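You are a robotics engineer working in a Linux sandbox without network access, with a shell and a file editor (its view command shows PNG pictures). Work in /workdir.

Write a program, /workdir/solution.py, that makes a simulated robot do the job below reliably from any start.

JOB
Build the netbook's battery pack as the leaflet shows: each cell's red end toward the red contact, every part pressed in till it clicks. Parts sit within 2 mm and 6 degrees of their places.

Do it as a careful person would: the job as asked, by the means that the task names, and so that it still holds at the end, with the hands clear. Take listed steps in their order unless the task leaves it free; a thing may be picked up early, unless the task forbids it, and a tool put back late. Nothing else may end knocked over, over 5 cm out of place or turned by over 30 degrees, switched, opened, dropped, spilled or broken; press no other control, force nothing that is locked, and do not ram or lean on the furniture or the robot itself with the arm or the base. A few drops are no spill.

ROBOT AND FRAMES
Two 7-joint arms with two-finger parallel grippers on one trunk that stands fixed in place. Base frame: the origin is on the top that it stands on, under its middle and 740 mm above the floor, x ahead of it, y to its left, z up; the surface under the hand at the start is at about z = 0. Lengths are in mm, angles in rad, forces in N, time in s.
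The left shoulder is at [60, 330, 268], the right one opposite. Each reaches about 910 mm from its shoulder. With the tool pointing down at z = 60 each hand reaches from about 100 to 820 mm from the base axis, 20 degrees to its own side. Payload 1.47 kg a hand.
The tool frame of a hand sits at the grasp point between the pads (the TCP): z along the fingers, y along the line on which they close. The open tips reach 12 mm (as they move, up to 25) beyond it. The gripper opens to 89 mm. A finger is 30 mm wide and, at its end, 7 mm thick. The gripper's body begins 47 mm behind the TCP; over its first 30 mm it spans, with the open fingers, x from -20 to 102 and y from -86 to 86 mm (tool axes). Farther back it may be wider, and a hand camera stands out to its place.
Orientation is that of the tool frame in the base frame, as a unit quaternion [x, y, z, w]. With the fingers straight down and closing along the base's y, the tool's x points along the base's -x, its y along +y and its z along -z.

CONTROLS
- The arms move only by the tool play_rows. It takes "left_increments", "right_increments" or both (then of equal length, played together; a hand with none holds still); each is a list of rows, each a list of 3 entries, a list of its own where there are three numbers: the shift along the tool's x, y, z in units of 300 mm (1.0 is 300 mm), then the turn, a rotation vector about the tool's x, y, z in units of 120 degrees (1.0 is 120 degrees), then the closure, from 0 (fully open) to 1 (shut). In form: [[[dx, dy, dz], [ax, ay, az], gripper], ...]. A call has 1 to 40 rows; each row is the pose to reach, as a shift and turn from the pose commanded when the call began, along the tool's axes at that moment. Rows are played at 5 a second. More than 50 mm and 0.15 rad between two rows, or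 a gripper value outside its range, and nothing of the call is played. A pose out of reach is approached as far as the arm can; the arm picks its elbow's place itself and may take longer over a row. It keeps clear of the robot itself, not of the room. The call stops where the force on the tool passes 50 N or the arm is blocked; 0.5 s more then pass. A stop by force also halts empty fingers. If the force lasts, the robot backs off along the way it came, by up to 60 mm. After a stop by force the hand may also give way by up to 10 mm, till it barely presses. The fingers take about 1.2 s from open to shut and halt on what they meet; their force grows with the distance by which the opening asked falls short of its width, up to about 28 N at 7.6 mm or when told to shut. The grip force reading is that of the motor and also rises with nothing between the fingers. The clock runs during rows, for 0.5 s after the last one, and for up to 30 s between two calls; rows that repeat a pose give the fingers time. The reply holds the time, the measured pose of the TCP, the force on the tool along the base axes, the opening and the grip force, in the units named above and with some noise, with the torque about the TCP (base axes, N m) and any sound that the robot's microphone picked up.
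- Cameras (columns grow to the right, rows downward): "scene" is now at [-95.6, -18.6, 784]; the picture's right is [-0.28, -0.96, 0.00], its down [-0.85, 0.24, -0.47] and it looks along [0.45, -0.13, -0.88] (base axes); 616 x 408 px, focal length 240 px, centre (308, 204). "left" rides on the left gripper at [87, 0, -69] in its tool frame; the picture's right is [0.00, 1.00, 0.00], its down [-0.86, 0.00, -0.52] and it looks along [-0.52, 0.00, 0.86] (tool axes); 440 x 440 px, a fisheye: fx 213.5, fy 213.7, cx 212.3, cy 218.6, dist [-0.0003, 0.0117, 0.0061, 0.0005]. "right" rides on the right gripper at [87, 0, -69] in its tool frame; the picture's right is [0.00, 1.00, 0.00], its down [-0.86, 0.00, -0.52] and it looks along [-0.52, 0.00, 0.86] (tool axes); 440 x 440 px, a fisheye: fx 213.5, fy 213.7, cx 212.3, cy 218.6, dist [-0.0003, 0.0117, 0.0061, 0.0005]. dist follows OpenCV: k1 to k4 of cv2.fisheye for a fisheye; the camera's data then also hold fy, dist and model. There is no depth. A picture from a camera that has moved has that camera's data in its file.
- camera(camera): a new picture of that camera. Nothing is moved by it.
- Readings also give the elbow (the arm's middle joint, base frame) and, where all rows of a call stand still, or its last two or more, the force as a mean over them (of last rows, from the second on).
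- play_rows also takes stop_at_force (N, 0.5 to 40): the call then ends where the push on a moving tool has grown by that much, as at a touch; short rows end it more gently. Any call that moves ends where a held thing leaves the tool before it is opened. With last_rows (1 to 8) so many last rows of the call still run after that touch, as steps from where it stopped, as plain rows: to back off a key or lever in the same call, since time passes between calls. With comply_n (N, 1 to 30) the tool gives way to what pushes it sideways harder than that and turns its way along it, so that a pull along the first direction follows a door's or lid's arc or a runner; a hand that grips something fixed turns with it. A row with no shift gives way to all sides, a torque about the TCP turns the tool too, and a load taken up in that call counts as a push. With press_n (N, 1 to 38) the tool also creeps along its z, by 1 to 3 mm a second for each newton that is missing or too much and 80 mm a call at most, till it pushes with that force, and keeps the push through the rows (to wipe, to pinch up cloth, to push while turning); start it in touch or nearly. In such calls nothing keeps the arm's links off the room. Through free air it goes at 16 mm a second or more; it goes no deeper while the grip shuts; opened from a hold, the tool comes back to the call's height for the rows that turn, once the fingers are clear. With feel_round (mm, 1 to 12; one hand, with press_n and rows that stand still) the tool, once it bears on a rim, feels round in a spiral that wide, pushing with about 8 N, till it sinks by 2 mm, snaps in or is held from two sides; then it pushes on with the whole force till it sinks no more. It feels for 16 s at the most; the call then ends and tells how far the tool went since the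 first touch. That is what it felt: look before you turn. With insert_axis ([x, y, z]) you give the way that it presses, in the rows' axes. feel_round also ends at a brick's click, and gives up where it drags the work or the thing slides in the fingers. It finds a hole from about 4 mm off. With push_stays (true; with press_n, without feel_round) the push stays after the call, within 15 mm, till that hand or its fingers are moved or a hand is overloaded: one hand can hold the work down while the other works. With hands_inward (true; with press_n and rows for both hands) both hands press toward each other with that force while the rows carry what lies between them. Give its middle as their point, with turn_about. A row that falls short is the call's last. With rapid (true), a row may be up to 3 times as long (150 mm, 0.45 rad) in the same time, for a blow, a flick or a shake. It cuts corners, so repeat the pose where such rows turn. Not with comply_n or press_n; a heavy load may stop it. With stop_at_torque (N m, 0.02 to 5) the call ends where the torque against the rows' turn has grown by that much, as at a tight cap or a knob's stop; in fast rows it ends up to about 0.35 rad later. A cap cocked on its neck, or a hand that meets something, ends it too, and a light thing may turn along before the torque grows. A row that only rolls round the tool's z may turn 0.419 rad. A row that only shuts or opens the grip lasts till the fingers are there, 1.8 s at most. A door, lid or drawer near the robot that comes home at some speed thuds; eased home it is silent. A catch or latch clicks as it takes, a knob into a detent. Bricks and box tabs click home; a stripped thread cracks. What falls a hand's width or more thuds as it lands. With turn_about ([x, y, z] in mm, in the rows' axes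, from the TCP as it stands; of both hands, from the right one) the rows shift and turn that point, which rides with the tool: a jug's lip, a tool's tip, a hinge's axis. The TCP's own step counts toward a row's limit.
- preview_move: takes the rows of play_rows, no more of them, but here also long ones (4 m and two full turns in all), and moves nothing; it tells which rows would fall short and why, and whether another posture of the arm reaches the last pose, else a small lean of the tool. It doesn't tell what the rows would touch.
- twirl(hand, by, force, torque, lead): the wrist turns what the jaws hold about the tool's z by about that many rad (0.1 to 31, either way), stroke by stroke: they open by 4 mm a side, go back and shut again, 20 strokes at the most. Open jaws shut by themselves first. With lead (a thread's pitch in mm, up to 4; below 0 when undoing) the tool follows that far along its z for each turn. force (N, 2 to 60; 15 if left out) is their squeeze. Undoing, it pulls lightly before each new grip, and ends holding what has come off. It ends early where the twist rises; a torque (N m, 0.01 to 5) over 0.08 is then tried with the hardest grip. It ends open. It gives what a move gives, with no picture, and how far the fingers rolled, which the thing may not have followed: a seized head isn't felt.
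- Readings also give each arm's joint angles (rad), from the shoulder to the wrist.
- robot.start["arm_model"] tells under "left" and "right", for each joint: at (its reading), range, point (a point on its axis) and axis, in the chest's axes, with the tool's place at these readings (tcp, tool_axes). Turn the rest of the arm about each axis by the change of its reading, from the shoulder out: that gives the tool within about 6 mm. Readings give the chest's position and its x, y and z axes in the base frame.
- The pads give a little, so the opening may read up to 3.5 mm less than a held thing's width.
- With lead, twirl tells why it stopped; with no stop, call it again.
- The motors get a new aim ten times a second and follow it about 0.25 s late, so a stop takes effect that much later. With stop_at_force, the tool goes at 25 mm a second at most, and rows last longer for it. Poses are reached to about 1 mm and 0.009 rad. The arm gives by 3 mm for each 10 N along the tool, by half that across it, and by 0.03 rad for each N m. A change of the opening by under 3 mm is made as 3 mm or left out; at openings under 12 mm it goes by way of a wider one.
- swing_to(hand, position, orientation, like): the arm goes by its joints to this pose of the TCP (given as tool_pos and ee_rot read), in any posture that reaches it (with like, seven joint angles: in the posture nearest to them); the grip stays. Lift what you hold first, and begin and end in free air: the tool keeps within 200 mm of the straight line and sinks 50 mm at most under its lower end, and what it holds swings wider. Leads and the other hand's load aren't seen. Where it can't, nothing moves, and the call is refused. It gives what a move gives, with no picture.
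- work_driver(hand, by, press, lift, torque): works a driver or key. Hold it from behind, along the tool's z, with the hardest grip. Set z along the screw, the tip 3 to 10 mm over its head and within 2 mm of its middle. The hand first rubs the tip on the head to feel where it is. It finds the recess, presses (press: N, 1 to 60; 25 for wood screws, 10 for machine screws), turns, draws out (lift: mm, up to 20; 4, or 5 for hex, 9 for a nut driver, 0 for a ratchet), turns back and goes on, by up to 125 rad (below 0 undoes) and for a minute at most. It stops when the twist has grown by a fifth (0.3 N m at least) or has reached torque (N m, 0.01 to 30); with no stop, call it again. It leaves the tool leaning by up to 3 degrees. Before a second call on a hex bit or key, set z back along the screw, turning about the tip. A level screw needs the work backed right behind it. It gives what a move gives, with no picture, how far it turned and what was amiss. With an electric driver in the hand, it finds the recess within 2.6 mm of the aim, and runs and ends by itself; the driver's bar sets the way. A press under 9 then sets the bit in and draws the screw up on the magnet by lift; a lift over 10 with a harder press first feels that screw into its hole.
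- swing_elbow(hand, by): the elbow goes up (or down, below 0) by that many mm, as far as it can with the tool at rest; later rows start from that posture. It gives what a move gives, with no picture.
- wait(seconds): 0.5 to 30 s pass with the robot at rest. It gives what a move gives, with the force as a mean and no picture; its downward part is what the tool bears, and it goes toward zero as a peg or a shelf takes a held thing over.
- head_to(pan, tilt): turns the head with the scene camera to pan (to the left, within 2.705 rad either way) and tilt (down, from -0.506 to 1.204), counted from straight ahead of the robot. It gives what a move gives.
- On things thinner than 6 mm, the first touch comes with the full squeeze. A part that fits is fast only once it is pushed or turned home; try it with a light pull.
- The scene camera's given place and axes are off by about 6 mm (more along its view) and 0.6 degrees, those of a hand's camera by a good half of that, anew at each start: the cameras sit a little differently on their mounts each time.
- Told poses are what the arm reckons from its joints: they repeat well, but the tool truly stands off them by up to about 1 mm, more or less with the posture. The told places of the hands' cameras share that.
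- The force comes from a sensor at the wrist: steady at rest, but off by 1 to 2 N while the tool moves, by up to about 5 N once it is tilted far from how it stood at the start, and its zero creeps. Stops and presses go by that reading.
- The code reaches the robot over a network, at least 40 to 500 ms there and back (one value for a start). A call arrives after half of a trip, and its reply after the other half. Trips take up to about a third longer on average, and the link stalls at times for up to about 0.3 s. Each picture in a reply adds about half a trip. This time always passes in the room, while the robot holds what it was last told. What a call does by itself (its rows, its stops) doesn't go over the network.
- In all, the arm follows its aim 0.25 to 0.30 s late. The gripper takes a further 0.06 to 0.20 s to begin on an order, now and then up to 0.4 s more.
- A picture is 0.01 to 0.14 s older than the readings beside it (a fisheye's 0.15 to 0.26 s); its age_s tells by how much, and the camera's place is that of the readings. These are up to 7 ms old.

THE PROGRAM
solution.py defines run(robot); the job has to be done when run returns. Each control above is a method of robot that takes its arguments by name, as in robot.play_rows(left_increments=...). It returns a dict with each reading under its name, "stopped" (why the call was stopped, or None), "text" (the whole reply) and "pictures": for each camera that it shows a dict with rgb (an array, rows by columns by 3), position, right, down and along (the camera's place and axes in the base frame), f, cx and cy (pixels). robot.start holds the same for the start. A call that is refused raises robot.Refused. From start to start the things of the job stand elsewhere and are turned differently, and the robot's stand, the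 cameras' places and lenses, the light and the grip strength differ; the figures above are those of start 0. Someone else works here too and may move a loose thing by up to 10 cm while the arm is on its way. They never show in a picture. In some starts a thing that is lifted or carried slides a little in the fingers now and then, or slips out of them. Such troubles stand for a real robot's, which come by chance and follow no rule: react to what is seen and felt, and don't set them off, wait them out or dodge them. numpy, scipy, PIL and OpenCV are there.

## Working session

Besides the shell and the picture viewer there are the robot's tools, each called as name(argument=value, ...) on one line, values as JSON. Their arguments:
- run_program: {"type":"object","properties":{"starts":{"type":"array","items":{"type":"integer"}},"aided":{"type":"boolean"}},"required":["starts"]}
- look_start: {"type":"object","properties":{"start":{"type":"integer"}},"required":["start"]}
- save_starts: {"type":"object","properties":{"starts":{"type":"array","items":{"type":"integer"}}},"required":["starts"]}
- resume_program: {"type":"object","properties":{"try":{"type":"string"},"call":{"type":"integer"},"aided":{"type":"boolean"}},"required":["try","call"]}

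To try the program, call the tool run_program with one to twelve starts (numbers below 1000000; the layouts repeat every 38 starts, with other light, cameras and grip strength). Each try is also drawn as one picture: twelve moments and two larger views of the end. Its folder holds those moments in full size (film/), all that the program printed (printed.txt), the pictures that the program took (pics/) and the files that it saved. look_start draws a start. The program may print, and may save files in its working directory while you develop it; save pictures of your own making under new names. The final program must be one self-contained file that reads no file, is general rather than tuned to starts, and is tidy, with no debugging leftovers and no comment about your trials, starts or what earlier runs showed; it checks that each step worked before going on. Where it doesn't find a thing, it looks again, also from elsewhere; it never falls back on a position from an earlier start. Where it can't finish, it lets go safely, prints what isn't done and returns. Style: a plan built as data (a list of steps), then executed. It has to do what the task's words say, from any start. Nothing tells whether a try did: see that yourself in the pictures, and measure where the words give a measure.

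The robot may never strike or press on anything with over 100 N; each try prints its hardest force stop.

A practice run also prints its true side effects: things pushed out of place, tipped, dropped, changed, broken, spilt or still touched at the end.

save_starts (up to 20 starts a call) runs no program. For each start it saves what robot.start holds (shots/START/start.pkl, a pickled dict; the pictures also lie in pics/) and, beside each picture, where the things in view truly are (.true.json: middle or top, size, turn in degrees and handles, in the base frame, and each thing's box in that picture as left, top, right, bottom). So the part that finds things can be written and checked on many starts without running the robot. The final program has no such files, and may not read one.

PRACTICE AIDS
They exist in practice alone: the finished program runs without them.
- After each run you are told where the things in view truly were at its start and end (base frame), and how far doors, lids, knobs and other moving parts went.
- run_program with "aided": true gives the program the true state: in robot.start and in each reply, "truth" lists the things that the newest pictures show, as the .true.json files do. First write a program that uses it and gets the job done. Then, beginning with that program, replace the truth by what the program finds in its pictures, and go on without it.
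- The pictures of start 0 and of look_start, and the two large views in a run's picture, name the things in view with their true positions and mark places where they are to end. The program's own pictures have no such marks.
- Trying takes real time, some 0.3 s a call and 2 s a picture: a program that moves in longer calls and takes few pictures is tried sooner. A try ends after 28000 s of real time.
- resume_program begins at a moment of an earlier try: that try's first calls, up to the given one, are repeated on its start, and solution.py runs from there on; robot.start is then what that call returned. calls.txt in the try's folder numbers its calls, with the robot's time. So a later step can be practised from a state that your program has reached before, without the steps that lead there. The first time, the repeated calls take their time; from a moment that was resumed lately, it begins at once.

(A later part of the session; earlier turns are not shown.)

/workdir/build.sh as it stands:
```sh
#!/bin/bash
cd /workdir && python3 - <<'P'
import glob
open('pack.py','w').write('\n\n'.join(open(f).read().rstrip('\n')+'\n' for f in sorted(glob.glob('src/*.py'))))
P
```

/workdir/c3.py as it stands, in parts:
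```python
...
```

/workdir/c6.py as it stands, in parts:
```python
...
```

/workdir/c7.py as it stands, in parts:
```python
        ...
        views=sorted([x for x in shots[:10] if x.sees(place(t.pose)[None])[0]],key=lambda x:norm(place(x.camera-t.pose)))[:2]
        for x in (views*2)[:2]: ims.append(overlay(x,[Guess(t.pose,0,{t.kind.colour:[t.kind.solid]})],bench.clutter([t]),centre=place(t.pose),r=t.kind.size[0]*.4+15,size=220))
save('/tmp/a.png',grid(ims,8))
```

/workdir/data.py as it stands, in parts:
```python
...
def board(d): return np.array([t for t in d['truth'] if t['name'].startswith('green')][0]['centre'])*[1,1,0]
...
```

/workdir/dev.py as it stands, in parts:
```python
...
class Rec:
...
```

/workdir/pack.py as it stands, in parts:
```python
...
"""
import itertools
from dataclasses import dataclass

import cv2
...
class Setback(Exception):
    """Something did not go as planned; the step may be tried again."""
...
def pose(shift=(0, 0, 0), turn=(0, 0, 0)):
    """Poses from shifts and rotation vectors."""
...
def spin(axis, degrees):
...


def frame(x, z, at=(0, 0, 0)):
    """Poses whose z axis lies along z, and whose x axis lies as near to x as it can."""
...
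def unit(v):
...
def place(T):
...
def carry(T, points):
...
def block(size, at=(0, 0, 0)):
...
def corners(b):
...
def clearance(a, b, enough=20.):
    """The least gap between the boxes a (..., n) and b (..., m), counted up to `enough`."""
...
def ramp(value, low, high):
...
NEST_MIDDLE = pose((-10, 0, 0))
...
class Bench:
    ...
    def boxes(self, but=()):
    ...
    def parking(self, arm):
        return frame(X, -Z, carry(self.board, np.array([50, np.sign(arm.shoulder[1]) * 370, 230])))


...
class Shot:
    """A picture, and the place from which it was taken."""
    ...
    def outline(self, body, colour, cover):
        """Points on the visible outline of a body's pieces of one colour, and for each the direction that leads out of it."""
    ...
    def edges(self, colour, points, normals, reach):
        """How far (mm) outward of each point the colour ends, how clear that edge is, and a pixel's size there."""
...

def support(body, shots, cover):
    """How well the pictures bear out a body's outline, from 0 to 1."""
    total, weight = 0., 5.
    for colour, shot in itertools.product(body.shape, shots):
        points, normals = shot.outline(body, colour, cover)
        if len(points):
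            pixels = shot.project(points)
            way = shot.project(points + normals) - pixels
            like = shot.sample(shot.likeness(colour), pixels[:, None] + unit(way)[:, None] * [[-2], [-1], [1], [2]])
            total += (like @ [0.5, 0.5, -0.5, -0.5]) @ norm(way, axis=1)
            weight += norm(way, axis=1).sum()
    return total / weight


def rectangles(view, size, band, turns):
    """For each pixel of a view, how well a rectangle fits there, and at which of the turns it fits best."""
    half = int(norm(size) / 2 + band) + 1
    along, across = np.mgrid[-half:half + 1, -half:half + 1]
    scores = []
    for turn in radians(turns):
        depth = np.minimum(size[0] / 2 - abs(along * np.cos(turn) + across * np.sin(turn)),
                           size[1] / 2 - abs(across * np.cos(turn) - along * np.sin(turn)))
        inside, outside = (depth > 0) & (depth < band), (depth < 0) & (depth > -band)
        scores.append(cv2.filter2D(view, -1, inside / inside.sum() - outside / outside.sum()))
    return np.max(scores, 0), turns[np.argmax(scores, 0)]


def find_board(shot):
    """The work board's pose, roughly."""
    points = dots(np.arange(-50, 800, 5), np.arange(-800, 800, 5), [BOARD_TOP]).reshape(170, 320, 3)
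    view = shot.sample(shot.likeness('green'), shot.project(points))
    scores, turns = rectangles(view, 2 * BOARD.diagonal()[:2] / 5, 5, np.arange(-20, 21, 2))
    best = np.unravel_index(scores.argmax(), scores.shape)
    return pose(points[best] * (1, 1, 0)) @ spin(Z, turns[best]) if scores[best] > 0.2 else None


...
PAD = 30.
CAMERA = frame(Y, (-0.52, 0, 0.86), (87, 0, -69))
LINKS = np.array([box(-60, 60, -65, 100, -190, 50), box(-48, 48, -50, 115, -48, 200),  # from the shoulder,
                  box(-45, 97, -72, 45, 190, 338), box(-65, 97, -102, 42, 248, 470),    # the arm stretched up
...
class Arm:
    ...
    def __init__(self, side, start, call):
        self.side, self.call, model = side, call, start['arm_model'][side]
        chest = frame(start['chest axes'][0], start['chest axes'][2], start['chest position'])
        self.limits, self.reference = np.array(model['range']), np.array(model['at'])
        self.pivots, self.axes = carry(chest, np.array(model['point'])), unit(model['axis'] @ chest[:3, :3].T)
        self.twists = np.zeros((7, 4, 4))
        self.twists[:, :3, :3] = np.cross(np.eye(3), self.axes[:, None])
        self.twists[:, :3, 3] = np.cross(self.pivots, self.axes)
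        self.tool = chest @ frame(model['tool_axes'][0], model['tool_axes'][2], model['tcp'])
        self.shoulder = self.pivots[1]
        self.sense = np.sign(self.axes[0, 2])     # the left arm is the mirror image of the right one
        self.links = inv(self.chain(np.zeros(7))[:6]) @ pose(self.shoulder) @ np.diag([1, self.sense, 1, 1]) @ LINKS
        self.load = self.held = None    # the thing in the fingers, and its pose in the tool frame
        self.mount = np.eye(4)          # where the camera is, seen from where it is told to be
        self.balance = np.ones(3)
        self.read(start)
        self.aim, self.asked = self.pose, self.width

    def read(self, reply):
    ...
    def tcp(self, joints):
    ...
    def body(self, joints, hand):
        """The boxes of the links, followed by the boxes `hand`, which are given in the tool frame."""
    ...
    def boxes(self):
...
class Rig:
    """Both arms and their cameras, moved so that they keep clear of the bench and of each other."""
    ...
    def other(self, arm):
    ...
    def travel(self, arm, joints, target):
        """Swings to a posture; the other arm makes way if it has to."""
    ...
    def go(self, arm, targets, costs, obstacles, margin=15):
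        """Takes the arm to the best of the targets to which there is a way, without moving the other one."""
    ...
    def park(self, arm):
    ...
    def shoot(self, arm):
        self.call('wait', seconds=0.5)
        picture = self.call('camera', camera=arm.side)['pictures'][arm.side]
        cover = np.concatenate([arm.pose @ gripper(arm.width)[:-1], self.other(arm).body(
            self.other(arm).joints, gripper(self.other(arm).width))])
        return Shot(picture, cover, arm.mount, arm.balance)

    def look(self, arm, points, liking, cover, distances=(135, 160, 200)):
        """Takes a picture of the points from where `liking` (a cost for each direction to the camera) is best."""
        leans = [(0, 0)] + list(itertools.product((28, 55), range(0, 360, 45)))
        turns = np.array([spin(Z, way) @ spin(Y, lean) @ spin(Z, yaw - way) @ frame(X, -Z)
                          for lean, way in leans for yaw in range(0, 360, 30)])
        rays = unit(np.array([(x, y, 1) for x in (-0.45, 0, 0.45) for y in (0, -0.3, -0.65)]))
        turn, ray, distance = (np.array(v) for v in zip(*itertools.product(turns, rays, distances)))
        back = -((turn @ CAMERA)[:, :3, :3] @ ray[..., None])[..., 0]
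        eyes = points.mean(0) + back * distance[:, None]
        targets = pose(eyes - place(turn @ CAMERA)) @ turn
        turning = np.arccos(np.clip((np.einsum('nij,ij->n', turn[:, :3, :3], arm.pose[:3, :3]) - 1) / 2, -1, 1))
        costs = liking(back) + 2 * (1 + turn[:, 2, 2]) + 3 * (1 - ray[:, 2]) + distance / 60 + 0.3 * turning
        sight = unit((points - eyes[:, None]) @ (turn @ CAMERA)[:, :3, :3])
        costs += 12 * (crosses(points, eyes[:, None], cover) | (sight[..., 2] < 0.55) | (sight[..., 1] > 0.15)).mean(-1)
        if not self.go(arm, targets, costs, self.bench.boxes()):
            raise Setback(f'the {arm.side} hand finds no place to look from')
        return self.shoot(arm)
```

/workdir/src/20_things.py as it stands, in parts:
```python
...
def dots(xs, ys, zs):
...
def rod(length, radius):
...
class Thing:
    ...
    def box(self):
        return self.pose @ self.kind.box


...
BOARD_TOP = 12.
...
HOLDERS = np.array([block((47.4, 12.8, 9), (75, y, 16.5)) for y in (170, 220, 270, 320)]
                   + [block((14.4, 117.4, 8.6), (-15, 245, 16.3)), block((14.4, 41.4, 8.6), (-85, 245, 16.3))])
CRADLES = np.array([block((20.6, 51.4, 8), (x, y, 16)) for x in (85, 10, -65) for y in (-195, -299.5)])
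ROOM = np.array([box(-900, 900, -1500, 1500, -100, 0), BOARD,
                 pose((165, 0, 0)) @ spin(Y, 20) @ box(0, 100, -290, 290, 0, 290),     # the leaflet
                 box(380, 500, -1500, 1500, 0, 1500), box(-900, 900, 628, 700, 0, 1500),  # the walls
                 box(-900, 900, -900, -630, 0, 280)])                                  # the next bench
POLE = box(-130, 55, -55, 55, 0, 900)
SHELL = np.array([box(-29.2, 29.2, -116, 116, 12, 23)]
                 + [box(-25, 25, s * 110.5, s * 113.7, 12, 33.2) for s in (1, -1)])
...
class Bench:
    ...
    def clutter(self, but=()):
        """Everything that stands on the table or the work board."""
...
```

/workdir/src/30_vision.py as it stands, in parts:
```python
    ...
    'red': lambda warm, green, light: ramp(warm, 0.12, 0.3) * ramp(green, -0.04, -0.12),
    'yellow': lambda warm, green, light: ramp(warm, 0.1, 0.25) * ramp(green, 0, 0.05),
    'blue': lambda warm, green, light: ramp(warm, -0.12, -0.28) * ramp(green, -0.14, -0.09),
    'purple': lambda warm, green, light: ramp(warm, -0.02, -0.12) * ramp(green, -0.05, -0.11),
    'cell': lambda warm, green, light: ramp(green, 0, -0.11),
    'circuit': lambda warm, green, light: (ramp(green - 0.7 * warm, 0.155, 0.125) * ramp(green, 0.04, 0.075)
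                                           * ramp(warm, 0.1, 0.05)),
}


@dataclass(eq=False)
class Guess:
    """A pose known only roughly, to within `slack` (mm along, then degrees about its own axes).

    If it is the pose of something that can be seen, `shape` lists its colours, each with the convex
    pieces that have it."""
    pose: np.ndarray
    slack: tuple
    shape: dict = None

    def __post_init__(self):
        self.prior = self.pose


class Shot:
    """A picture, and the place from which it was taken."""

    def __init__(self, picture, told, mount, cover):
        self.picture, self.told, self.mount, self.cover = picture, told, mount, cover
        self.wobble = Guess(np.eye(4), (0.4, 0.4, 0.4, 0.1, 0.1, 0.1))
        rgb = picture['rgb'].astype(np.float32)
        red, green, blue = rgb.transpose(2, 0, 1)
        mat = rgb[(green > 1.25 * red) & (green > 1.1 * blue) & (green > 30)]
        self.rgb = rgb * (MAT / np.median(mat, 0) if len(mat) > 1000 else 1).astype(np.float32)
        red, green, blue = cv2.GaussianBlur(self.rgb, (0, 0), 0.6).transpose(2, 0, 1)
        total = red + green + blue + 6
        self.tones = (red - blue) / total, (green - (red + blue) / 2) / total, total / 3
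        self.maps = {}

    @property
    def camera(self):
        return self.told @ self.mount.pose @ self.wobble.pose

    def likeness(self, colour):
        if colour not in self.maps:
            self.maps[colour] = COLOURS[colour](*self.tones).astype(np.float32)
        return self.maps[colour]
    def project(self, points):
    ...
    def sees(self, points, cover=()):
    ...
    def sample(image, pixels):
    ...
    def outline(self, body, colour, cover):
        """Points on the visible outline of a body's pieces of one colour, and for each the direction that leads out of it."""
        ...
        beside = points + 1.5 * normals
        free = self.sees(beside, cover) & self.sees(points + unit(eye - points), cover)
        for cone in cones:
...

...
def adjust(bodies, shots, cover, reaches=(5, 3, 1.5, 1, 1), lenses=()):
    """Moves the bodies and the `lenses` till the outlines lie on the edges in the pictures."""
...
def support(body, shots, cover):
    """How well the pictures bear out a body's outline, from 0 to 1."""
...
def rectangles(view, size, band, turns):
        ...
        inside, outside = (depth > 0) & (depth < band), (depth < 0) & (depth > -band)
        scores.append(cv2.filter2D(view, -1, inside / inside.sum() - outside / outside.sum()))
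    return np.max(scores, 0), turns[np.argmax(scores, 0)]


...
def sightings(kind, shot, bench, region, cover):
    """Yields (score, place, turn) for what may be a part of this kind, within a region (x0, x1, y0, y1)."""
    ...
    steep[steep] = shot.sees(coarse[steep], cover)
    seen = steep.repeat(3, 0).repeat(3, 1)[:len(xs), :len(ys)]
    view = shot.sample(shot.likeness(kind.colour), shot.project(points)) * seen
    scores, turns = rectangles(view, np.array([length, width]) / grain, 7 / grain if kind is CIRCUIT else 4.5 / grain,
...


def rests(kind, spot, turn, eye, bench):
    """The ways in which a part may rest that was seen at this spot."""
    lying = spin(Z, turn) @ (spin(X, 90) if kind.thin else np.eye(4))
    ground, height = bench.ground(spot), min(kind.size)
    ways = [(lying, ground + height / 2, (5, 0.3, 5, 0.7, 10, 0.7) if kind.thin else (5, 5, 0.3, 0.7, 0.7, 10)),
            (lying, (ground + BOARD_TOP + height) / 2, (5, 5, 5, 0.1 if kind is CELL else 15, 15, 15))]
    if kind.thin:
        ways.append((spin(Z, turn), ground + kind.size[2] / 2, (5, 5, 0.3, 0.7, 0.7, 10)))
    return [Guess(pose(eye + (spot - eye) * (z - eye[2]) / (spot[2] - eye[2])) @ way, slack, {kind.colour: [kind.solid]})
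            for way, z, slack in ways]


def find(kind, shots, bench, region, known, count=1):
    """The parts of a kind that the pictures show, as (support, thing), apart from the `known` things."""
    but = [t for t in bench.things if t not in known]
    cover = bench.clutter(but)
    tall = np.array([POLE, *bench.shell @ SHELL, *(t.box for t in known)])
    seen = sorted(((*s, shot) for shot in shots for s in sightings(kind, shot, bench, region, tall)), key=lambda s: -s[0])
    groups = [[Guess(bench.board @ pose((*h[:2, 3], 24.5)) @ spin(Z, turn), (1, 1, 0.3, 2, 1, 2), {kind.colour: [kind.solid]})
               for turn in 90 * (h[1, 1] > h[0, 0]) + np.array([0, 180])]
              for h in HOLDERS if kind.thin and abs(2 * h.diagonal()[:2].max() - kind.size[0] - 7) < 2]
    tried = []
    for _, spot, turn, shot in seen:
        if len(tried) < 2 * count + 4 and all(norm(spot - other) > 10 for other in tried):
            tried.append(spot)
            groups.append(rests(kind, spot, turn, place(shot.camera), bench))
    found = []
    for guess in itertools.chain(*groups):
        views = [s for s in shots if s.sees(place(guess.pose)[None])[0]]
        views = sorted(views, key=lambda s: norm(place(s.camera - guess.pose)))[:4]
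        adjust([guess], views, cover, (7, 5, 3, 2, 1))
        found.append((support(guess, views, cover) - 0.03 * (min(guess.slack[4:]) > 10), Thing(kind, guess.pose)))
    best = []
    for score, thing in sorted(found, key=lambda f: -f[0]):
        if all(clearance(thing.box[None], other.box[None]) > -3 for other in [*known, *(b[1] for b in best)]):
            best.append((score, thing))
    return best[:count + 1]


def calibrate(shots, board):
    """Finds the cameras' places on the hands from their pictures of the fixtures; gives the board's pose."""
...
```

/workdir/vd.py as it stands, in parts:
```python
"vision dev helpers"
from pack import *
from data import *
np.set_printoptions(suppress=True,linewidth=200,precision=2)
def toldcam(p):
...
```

View /tmp/a.png

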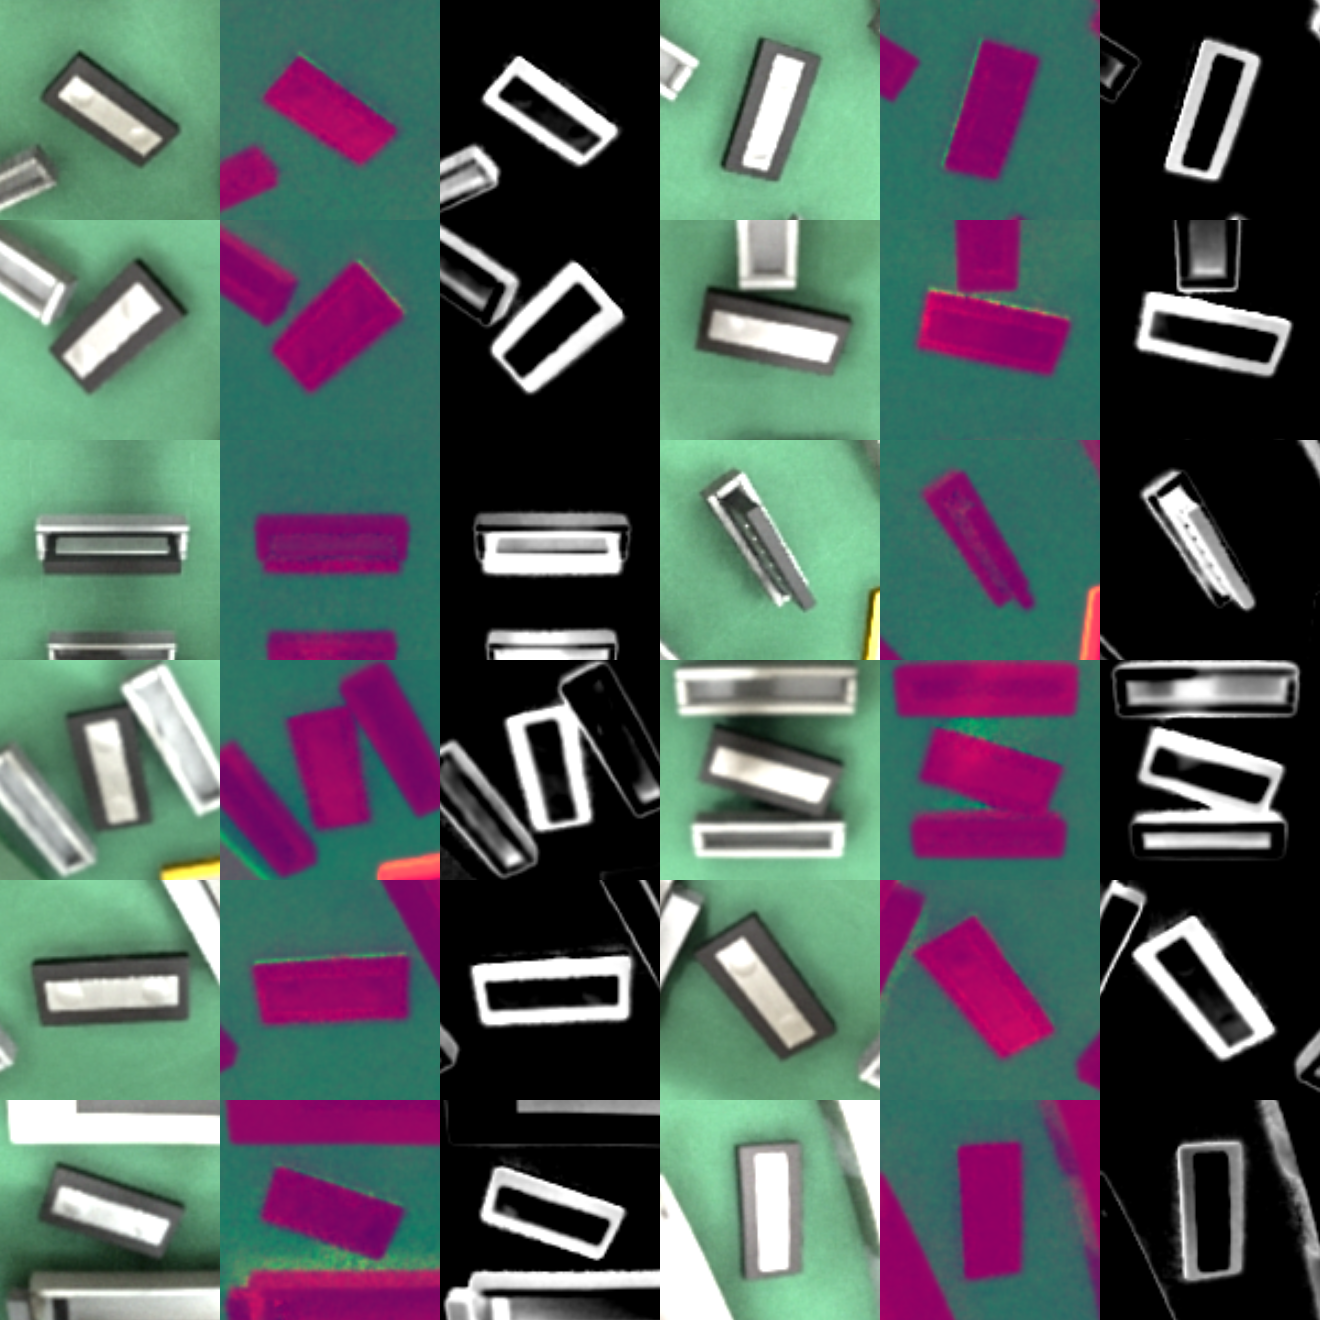

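```bash
cd /workdir && python3 - <<'E'
s=open('src/20_things.py').read()
a=s.index("@dataclass(eq=False)\nclass Kind"); b=s.index("@dataclass(eq=False)\nclass Thing")
s=s[:a]+'''@dataclass(eq=False)
class Kind:
    """A kind of part. Its x axis runs along it, y goes through its faces, and z is up once it is seated."""
    name: str
    size: tuple
    shape: dict             # its colours, each with the corners of the convex pieces that have it
    blind: tuple = ()       # boxes that hide those pieces from the sides where they have another colour
    mark: tuple = None      # a colour, and points that have it: this tells which way round the part is

    @property
    def box(self):
        return block(self.size)

    @property
    def thin(self):
        return self.size[1] < 10


def contact(colour):
    return Kind(f'{colour} contact', (41, 5, 19), {colour: [corners(block((41, 4.6, 19)))]})


BLACK, RED, LINK = contact('black'), contact('red'), contact('yellow')
CIRCUIT = Kind('protection board', (110, 7, 19),
               {'circuit': [corners(box(-55, 55, 3.4, 3.5, -9.5, 9.5))],
                'lacquer': [corners(box(-55, 55, 1, 3.1, -9.5, 9.5))]},
               [box(-70, 70, 3.2, 3.3, -25, 25)], ('white', dots((38, 42, 46), (-2, -1), (8,))))
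CONNECTOR = Kind('blade connector', (34, 7, 19), {'blue': [corners(block((34, 7, 19)))]},
                 mark=('blue', dots(range(-12, 13, 2), (-3.5, 3.5), (-4, -7))))
CELL = Kind('cell', (65, 18, 18), {'cell': [rod(65, 9)]},
            [box(s * 32.6, s * 32.7, -15, 15, -15, 15) for s in (1, -1)], ('red', dots((25, 28), (0,), (0,))))
LID = Kind('lid', (232, 58, 14), {'grey': [corners(box(-116, 116, -29, 29, 6.9, 7))]},
           mark=('grey', dots(range(68, 90, 3), (-8, 0, 8), (7,))))


'''+s[b:]
s=s.replace('''        return self.pose @ self.kind.box
''','''        return self.pose @ self.kind.box
''')
open('src/20_things.py','w').write(s)

s=open('src/30_vision.py').read()
s=s.replace("ramp(warm, 0.1, 0.25) * ramp(green, 0, 0.05)","ramp(warm, 0.14, 0.3) * ramp(green, 0, 0.05)").replace("ramp(warm, -0.12, -0.28)","ramp(warm, -0.14, -0.3)")
s=s.replace("""    'purple': lambda warm, green, light: ramp(warm, -0.02, -0.12) * ramp(green, -0.05, -0.11),
""","")
s=s.replace("""    'circuit': lambda warm, green, light: (ramp(green - 0.7 * warm, 0.155, 0.125) * ramp(green, 0.04, 0.075)
                                           * ramp(warm, 0.1, 0.05)),
""","""    'lacquer': lambda warm, green, light: ramp(green, 0.15, 0.2) * ramp(warm, 0.08, 0.03),
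    'circuit': lambda warm, green, light: cv2.morphologyEx(
        ramp(green - 0.7 * warm, 0.155, 0.125) * ramp(green, 0.04, 0.075) * ramp(warm, 0.1, 0.05),
        cv2.MORPH_OPEN, np.ones((3, 3))),
""")
s=s.replace("""`shape` lists its colours, each with the convex
    pieces that have it.""","""`shape` and `blind` are those of its kind.""").replace("""    shape: dict = None
""","""    shape: dict = None
    blind: tuple = ()
""")
s=s.replace("self.sees(points + unit(eye - points), cover)","self.sees(points, [*cover, *(body.pose @ b for b in body.blind)])")
a=s.index("def rests("); b=s.index("def calibrate")
s=s[:a]+'''def rests(kind, spot, turn, eye, bench):
    """The ways in which a part may rest that was seen at this spot: lying, leaning or standing."""
    lying = spin(Z, turn) @ (spin(X, 90) if kind.thin else np.eye(4))
    ground, height = bench.ground(spot), min(kind.size)
    ways = [(lying, ground + height / 2, (5, 0.3, 5, 0.7, 10, 0.7) if kind.thin else (5, 5, 0.3, 0.7, 0.7, 10)),
            (lying, (ground + BOARD_TOP + height) / 2, (5, 5, 5, 0.1 if kind is CELL else 20, 20, 20))]
    if kind.thin:
        ways.append((spin(Z, turn), ground + kind.size[2] / 2, (5, 5, 0.3, 0.7, 0.7, 10)))
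    return [(pose(eye + (spot - eye) * (z - eye[2]) / (spot[2] - eye[2])) @ way, slack) for way, z, slack in ways]


def berths(kind, bench):
    """The poses that a part has in the holders that are made for it."""
    if kind is CELL:
        return [(bench.board @ pose((*c[:2, 3], 26)) @ spin(Z, 90), (5, 0.5, 0.3, 0.1, 1, 1)) for c in CRADLES]
    return [(bench.board @ pose((*h[:2, 3], 24.5)) @ spin(Z, turn + 90 * (h[1, 1] > h[0, 0])), (1, 1, 0.3, 3, 1, 2))
            for h in HOLDERS if abs(2 * h.diagonal()[:2].max() - kind.size[0] - 7) < 2 for turn in (0, 180)]


def find(kind, shots, bench, region, known, count=1):
    """The parts of a kind that the pictures show in a region, apart from the `known` things: (support, thing)."""
    cover = bench.clutter([t for t in bench.things if t not in known])
    tall = np.array([POLE, *bench.shell @ SHELL, *(t.box for t in known)])
    seen = sorted(((*s, shot) for shot in shots for s in sightings(kind, shot, bench, region, tall)), key=lambda s: -s[0])
    starts = [b for b in berths(kind, bench) if (np.diff(np.sign(np.reshape(region, (2, 2)) - b[0][:2, 3:])) > 0).all()]
    tried = []
    for _, spot, turn, shot in seen:
        if len(tried) < 2 * count + 2 and all(norm(spot - other) > 8 for other in tried):
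            tried.append(spot)
            starts += rests(kind, spot, turn, place(shot.camera), bench)
    found = []
    for start, slack in starts:
        guess = Guess(start, slack, kind.shape, kind.blind)
        views = [s for s in shots if unit(place(s.camera - start))[2] > 0.55 and s.sees(place(start)[None])[0]]
        views = sorted(views, key=lambda s: norm(place(s.camera - start)))[:4]
        near = cover[norm(place(cover - start), axis=1) < 250]
        adjust([guess], views, near, (6, 4, 3, 2, 1))
        thing, score = Thing(kind, guess.pose), support(guess, views, near)
        if slack[4] > 15:
            gaps = sorted(abs(clearance(thing.box[None], under, 5)) for under in (*(bench.board @ ROOM[:2])[:, None], cover))
            score -= 0.02 + 0.03 * (gaps[0] + gaps[1])
        found.append((score, thing))
    best = []
    for score, thing in sorted(found, key=lambda f: -f[0]):
        if all(clearance(thing.box[None], other.box[None]) > -3 for other in [*known, *(b[1] for b in best)]):
            best.append((score, thing))
    return best[:count + 1]


'''+s[b:]
s=s.replace("view = shot.sample(shot.likeness(kind.colour), shot.project(points)) * seen","view = shot.sample(shot.likeness(next(iter(kind.shape))), shot.project(points)) * seen")
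s=s.replace("""    seen = steep.repeat(3, 0).repeat(3, 1)[:len(xs), :len(ys)]
""","""    if not steep.any():
        return []
    seen = steep.repeat(3, 0).repeat(3, 1)[:len(xs), :len(ys)]
    window = np.ix_(seen.any(1), seen.any(0))
    points, seen = points[window], seen[window]
""")
s=s.replace("inside / inside.sum() - outside / outside.sum()))","np.float32(inside / inside.sum() - outside / outside.sum())))")
s=s.replace("shot.project(points)) * seen","shot.project(points)) * np.float32(seen)")
open('src/30_vision.py','w').write(s)
s=open('c7.py').read().replace("{t.kind.colour:[t.kind.solid]}","t.kind.shape,t.kind.blind"); open('c7.py','w').write(s)
E
./build.sh; export OMP_NUM_THREADS=1 OPENBLAS_NUM_THREADS=1; (python3 c6.py 7 8 10 12 19 >/tmp/o1 2>&1 &); python3 c6.py 24 32 35 37 2 13; cat /tmp/o1
```

```text
24 23s  | batt 0.66 (0.33 | lith 0.83 0.79 0.76 0.75 0.68 0.67 (0.40 | blad 0.45 (0.00 | link 0.60/3 0.59/3 (0.38 | red  0.66 (0.07 | blac 0.56 (0.24 | prot 0.77 (0.10
32 22s  | batt 0.76 | lith 0.82 0.81 0.80 0.78 0.78 0.75 (0.55 | blad 0.60/8 (-0.01 | link 0.76 0.57 (0.17 | red  0.68 (0.33 | blac 0.64 (0.64 | prot 0.79 (0.10
35 21s  | batt 0.77 (0.27 | lith 0.81/5 0.79 0.79 0.73/9 0.72 0.67 (0.38 | blad 0.39 (0.00 | link 0.55 0.37/10 (0.11 | red  0.52/4 (0.07 | blac 0.48 (0.17 | prot 0.78 (0.00
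37 22s  | batt 0.68 (0.37 | lith 0.86 0.85 0.84 0.79 0.75 0.70 (0.34 | blad 0.43 (0.00 | link 0.63 0.58/3 (0.30 | red  0.63 (0.00 | blac 0.55 (0.25 | prot 0.66 (0.00
2 21s  | batt 0.68 (0.43 | lith 0.83 0.82 0.80 0.79 0.77 0.66 (0.51 | blad 0.37/8 (0.00 | link 0.66 0.55 (0.06 | red  0.60 (0.00 | blac 0.35 (0.26 | prot 0.68 (0.22
13 25s  | batt 0.75 (0.27 | lith 0.84 0.83 0.78/5 0.76 0.75 0.64/4 (0.00 | blad 0.47 (0.00 | link 0.63 0.40/10 (0.09 | red  0.73/8 (0.15 | blac 0.55 (0.14 | prot 0.38/4 (0.06
7 23s  | batt 0.68 (0.34 | lith 0.85 0.84/4 0.79 0.77/16 0.72 0.71 (0.31 | blad 0.45 (0.00 | link 0.66 0.66 (0.59 | red  0.69/3 (0.42 | blac 0.48 (0.25 | prot 0.62 (0.14
8 22s  | batt 0.69 (0.37 | lith 0.84 0.83 0.82 0.79 0.79 0.76 (0.35 | blad 0.58 (0.01 | link 0.55 0.43/4 (0.09 | red  0.67 (0.00 | blac 0.59 (0.24 | prot 0.71 (0.46
10 22s  | batt 0.72 (0.34 | lith 0.85 0.82 0.82 0.76 0.75 0.72 (0.33 | blad 0.35/3 (-0.04 | link 0.54/4 0.45 (0.14 | red  0.38 (0.12 | blac 0.56 (0.22 | prot 0.72 (0.12
12 21s  | batt 0.66 (0.34 | lith 0.78 0.78 0.77/167 0.72 0.63 0.61 (0.40 | blad 0.46 (0.00 | link 0.58/15 0.56/3 (0.37 | red  0.56 (0.34 | blac 0.51 (0.25 | prot 0.80 (0.20
19 20s  | batt 0.67 (0.36 | lith 0.84 0.81 0.81 0.78 0.78 0.71 (0.00 | blad 0.56 (0.00 | link 0.61 0.55/3 (0.07 | red  0.42/4 (0.00 | blac 0.34 (0.17 | prot 0.67 (0.43
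```

```bash
cd /workdir && python3 - <<'E'
s=open('src/30_vision.py').read()
a=s.index("def support("); b=s.index("def rectangles")
s=s[:a]+'''def support(body, shots, cover):
    """How well the pictures bear out a body's outline, from 0 to 1."""
    total, weight = 0., 5.
    for colour, shot in itertools.product(body.shape, shots):
        points, normals = shot.outline(body, colour, cover)
        if len(points) >= 3:
            miss, clear, grain = shot.edges(colour, points, normals, 1.5)
            total += (clear / (1 + (miss / grain) ** 2) / grain).sum()
            weight += (1 / grain).sum()
    return total / weight


'''+s[b:]
s=s.replace("score -= 0.02 + 0.03 * (gaps[0] + gaps[1])","score *= 0.95 - 0.04 * (gaps[0] + gaps[1])")
s=s.replace('''def find_board(shot):
    """The work board's pose, roughly."""
''','''def told_place(picture):
    return frame(picture['right'], picture['along'], picture['position'])


def find_board(picture):
    """The work board's pose, roughly, or None."""
    shot = Shot(picture, told_place(picture), Guess(np.eye(4), ()), [])
''')
open('src/30_vision.py','w').write(s)

s=open('src/40_arm.py').read()
s=s.replace("""        self.mount = np.eye(4)          # where the camera is, seen from where it is told to be
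        self.balance = np.ones(3)
        self.read(start)
""","""        self.read(start)
        self.mount = Guess(inv(self.pose) @ told_place(start['pictures'][side]), (2.5, 2.5, 6, 0.35, 0.35, 0.35))
""").replace("CAMERA = frame(Y, (-0.52, 0, 0.86), (87, 0, -69))\n","")
open('src/40_arm.py','w').write(s)

s=open('src/50_rig.py').read()
s=s.replace("return Shot(picture, cover, arm.mount, arm.balance)","return Shot(picture, arm.pose, arm.mount, cover)").replace("turn @ CAMERA","turn @ arm.mount.pose")
s+='''
    def survey(self, arm):
        """Pictures of the arm's half of the bench, from above."""
        shots = []
        for x, y in ((70, 340), (-150, 340), (-150, 110), (70, 110)):
            patch = dots((x - 100, x, x + 100), arm.sign * y + np.array([-120, 0, 120]), [BOARD_TOP])
            with suppress(Setback):
                shots.append(self.look(arm, carry(self.bench.board, patch), lambda way: 20 * (1 - way[:, 2]),
                                       self.bench.boxes()[:len(ROOM)], (240, 290)))
        return shots

    def circle(self, arm):
        """Pictures of the shell, with the hand turned about its own axis from one to the next."""
        if not self.go(arm, self.bench.shell @ frame(X, -Z, (0, 0, 130))[None], np.zeros(1), self.bench.boxes()):
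            raise Setback(f'the {arm.side} hand does not reach the shell')
        shots, start, joints = [], arm.aim, arm.joints
        for wrist in (-2.1, 0, 2.1):
            turned = np.r_[joints[:6], wrist]
            self.travel(arm, turned, start @ inv(arm.tcp(joints)) @ arm.tcp(turned))
            shots.append(self.shoot(arm))
        return shots
'''
open('src/50_rig.py','w').write(s)
s=open('src/10_geometry.py').read().replace("import itertools\n","import itertools\nfrom contextlib import suppress\n"); open('src/10_geometry.py','w').write(s)
s=open('src/40_arm.py').read().replace("        self.shoulder = self.pivots[1]\n","        self.shoulder = self.pivots[1]\n        self.sign = np.sign(self.shoulder[1])\n"); open('src/40_arm.py','w').write(s)
s=open('src/20_things.py').read().replace("np.sign(arm.shoulder[1])","arm.sign"); open('src/20_things.py','w').write(s)
s=open('fake.py').read().replace("from pack import *","from pack import *\nCAMERA = frame(Y, (-0.52, 0, 0.86), (87, 0, -69))"); open('fake.py','w').write(s)
s=open('vd.py').read().replace("from data import *","from data import *\nCAMERA = frame(Y, (-0.52, 0, 0.86), (87, 0, -69))"); open('vd.py','w').write(s)
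E
./build.sh; cat > solution.py <<'E'
import sys,time,traceback; sys.path.insert(0,'/workdir')
from pack import *
from dev import *
def run(robot):
    rec=Rec(robot,False); rig=Rig(rec); B=rig.bench; shots=[]
    B.board=find_board(robot.start['pictures']['scene']); B.shell=B.board@NEST_MIDDLE; b0=B.board
    try:
        B.things=[Thing(Kind('x',(500,1000,40),None),B.board@pose((-50,0,20)))]
        for arm in rig.arms[::-1]: rig.park(arm)
        for arm in rig.arms:
            shots+=rig.survey(arm)+rig.circle(arm); rig.park(arm)
    except Exception: traceback.print_exc()
    if hasattr(robot,'A'): print([np.round(place(inv(B.board)@s.camera)).astype(int).tolist() for s in shots[:4]+shots[7:11]])
    else: pickle.dump(dict(board=b0,shots=[(s.picture,s.told,s.mount,s.cover) for s in shots],truth=[l[2].get('truth') for l in rec.log if l[0]=='camera']),open('data.pkl','wb'))
    print(len(shots),'shots, time',round(rec.t))
E
export OMP_NUM_THREADS=1 OPENBLAS_NUM_THREADS=1; python3 t1.py 0 1 2 3 4 7 35
```

```text
[[70, 281, 245], [-86, 310, 241], [-93, 110, 245], [57, 110, 252], [70, -399, 245], [-168, -370, 300], [-124, -12, 284], [74, -110, 252]]
14 shots, time 101
cpu 1.596707820892334
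[[70, 280, 244], [-169, 310, 300], [-141, 110, 302], [18, 80, 244], [70, -280, 244], [-169, -310, 300], [-140, -110, 302], [18, -80, 244]]
14 shots, time 90
cpu 1.5647056102752686
[[70, 280, 244], [-169, 310, 300], [-210, 110, 244], [18, 80, 244], [130, -340, 244], [-169, -370, 300], [-169, -140, 300], [70, -170, 244]]
14 shots, time 92
cpu 1.779939889907837
[[70, 280, 244], [-125, 243, 284], [-140, 110, 302], [10, 110, 244], [130, -340, 244], [-120, -321, 300], [-169, -80, 300], [73, -110, 252]]
14 shots, time 94
cpu 1.5862452983856201
[[70, 280, 244], [-169, 310, 300], [-210, 110, 244], [18, 80, 244], [63, -344, 252], [-149, -408, 294], [-168, -79, 300], [74, -110, 252]]
14 shots, time 89
cpu 1.604919195175171
[[70, 280, 244], [-169, 311, 300], [-210, 110, 244], [18, 81, 244], [130, -340, 244], [-169, -370, 300], [-169, -140, 300], [70, -170, 244]]
14 shots, time 93
cpu 1.668785572052002
[[70, 280, 244], [-125, 243, 284], [-141, 110, 302], [18, 80, 244], [70, -280, 244], [-150, -408, 294], [-169, -80, 300], [73, -110, 252]]
14 shots, time 91
cpu 1.7710919380187988
```

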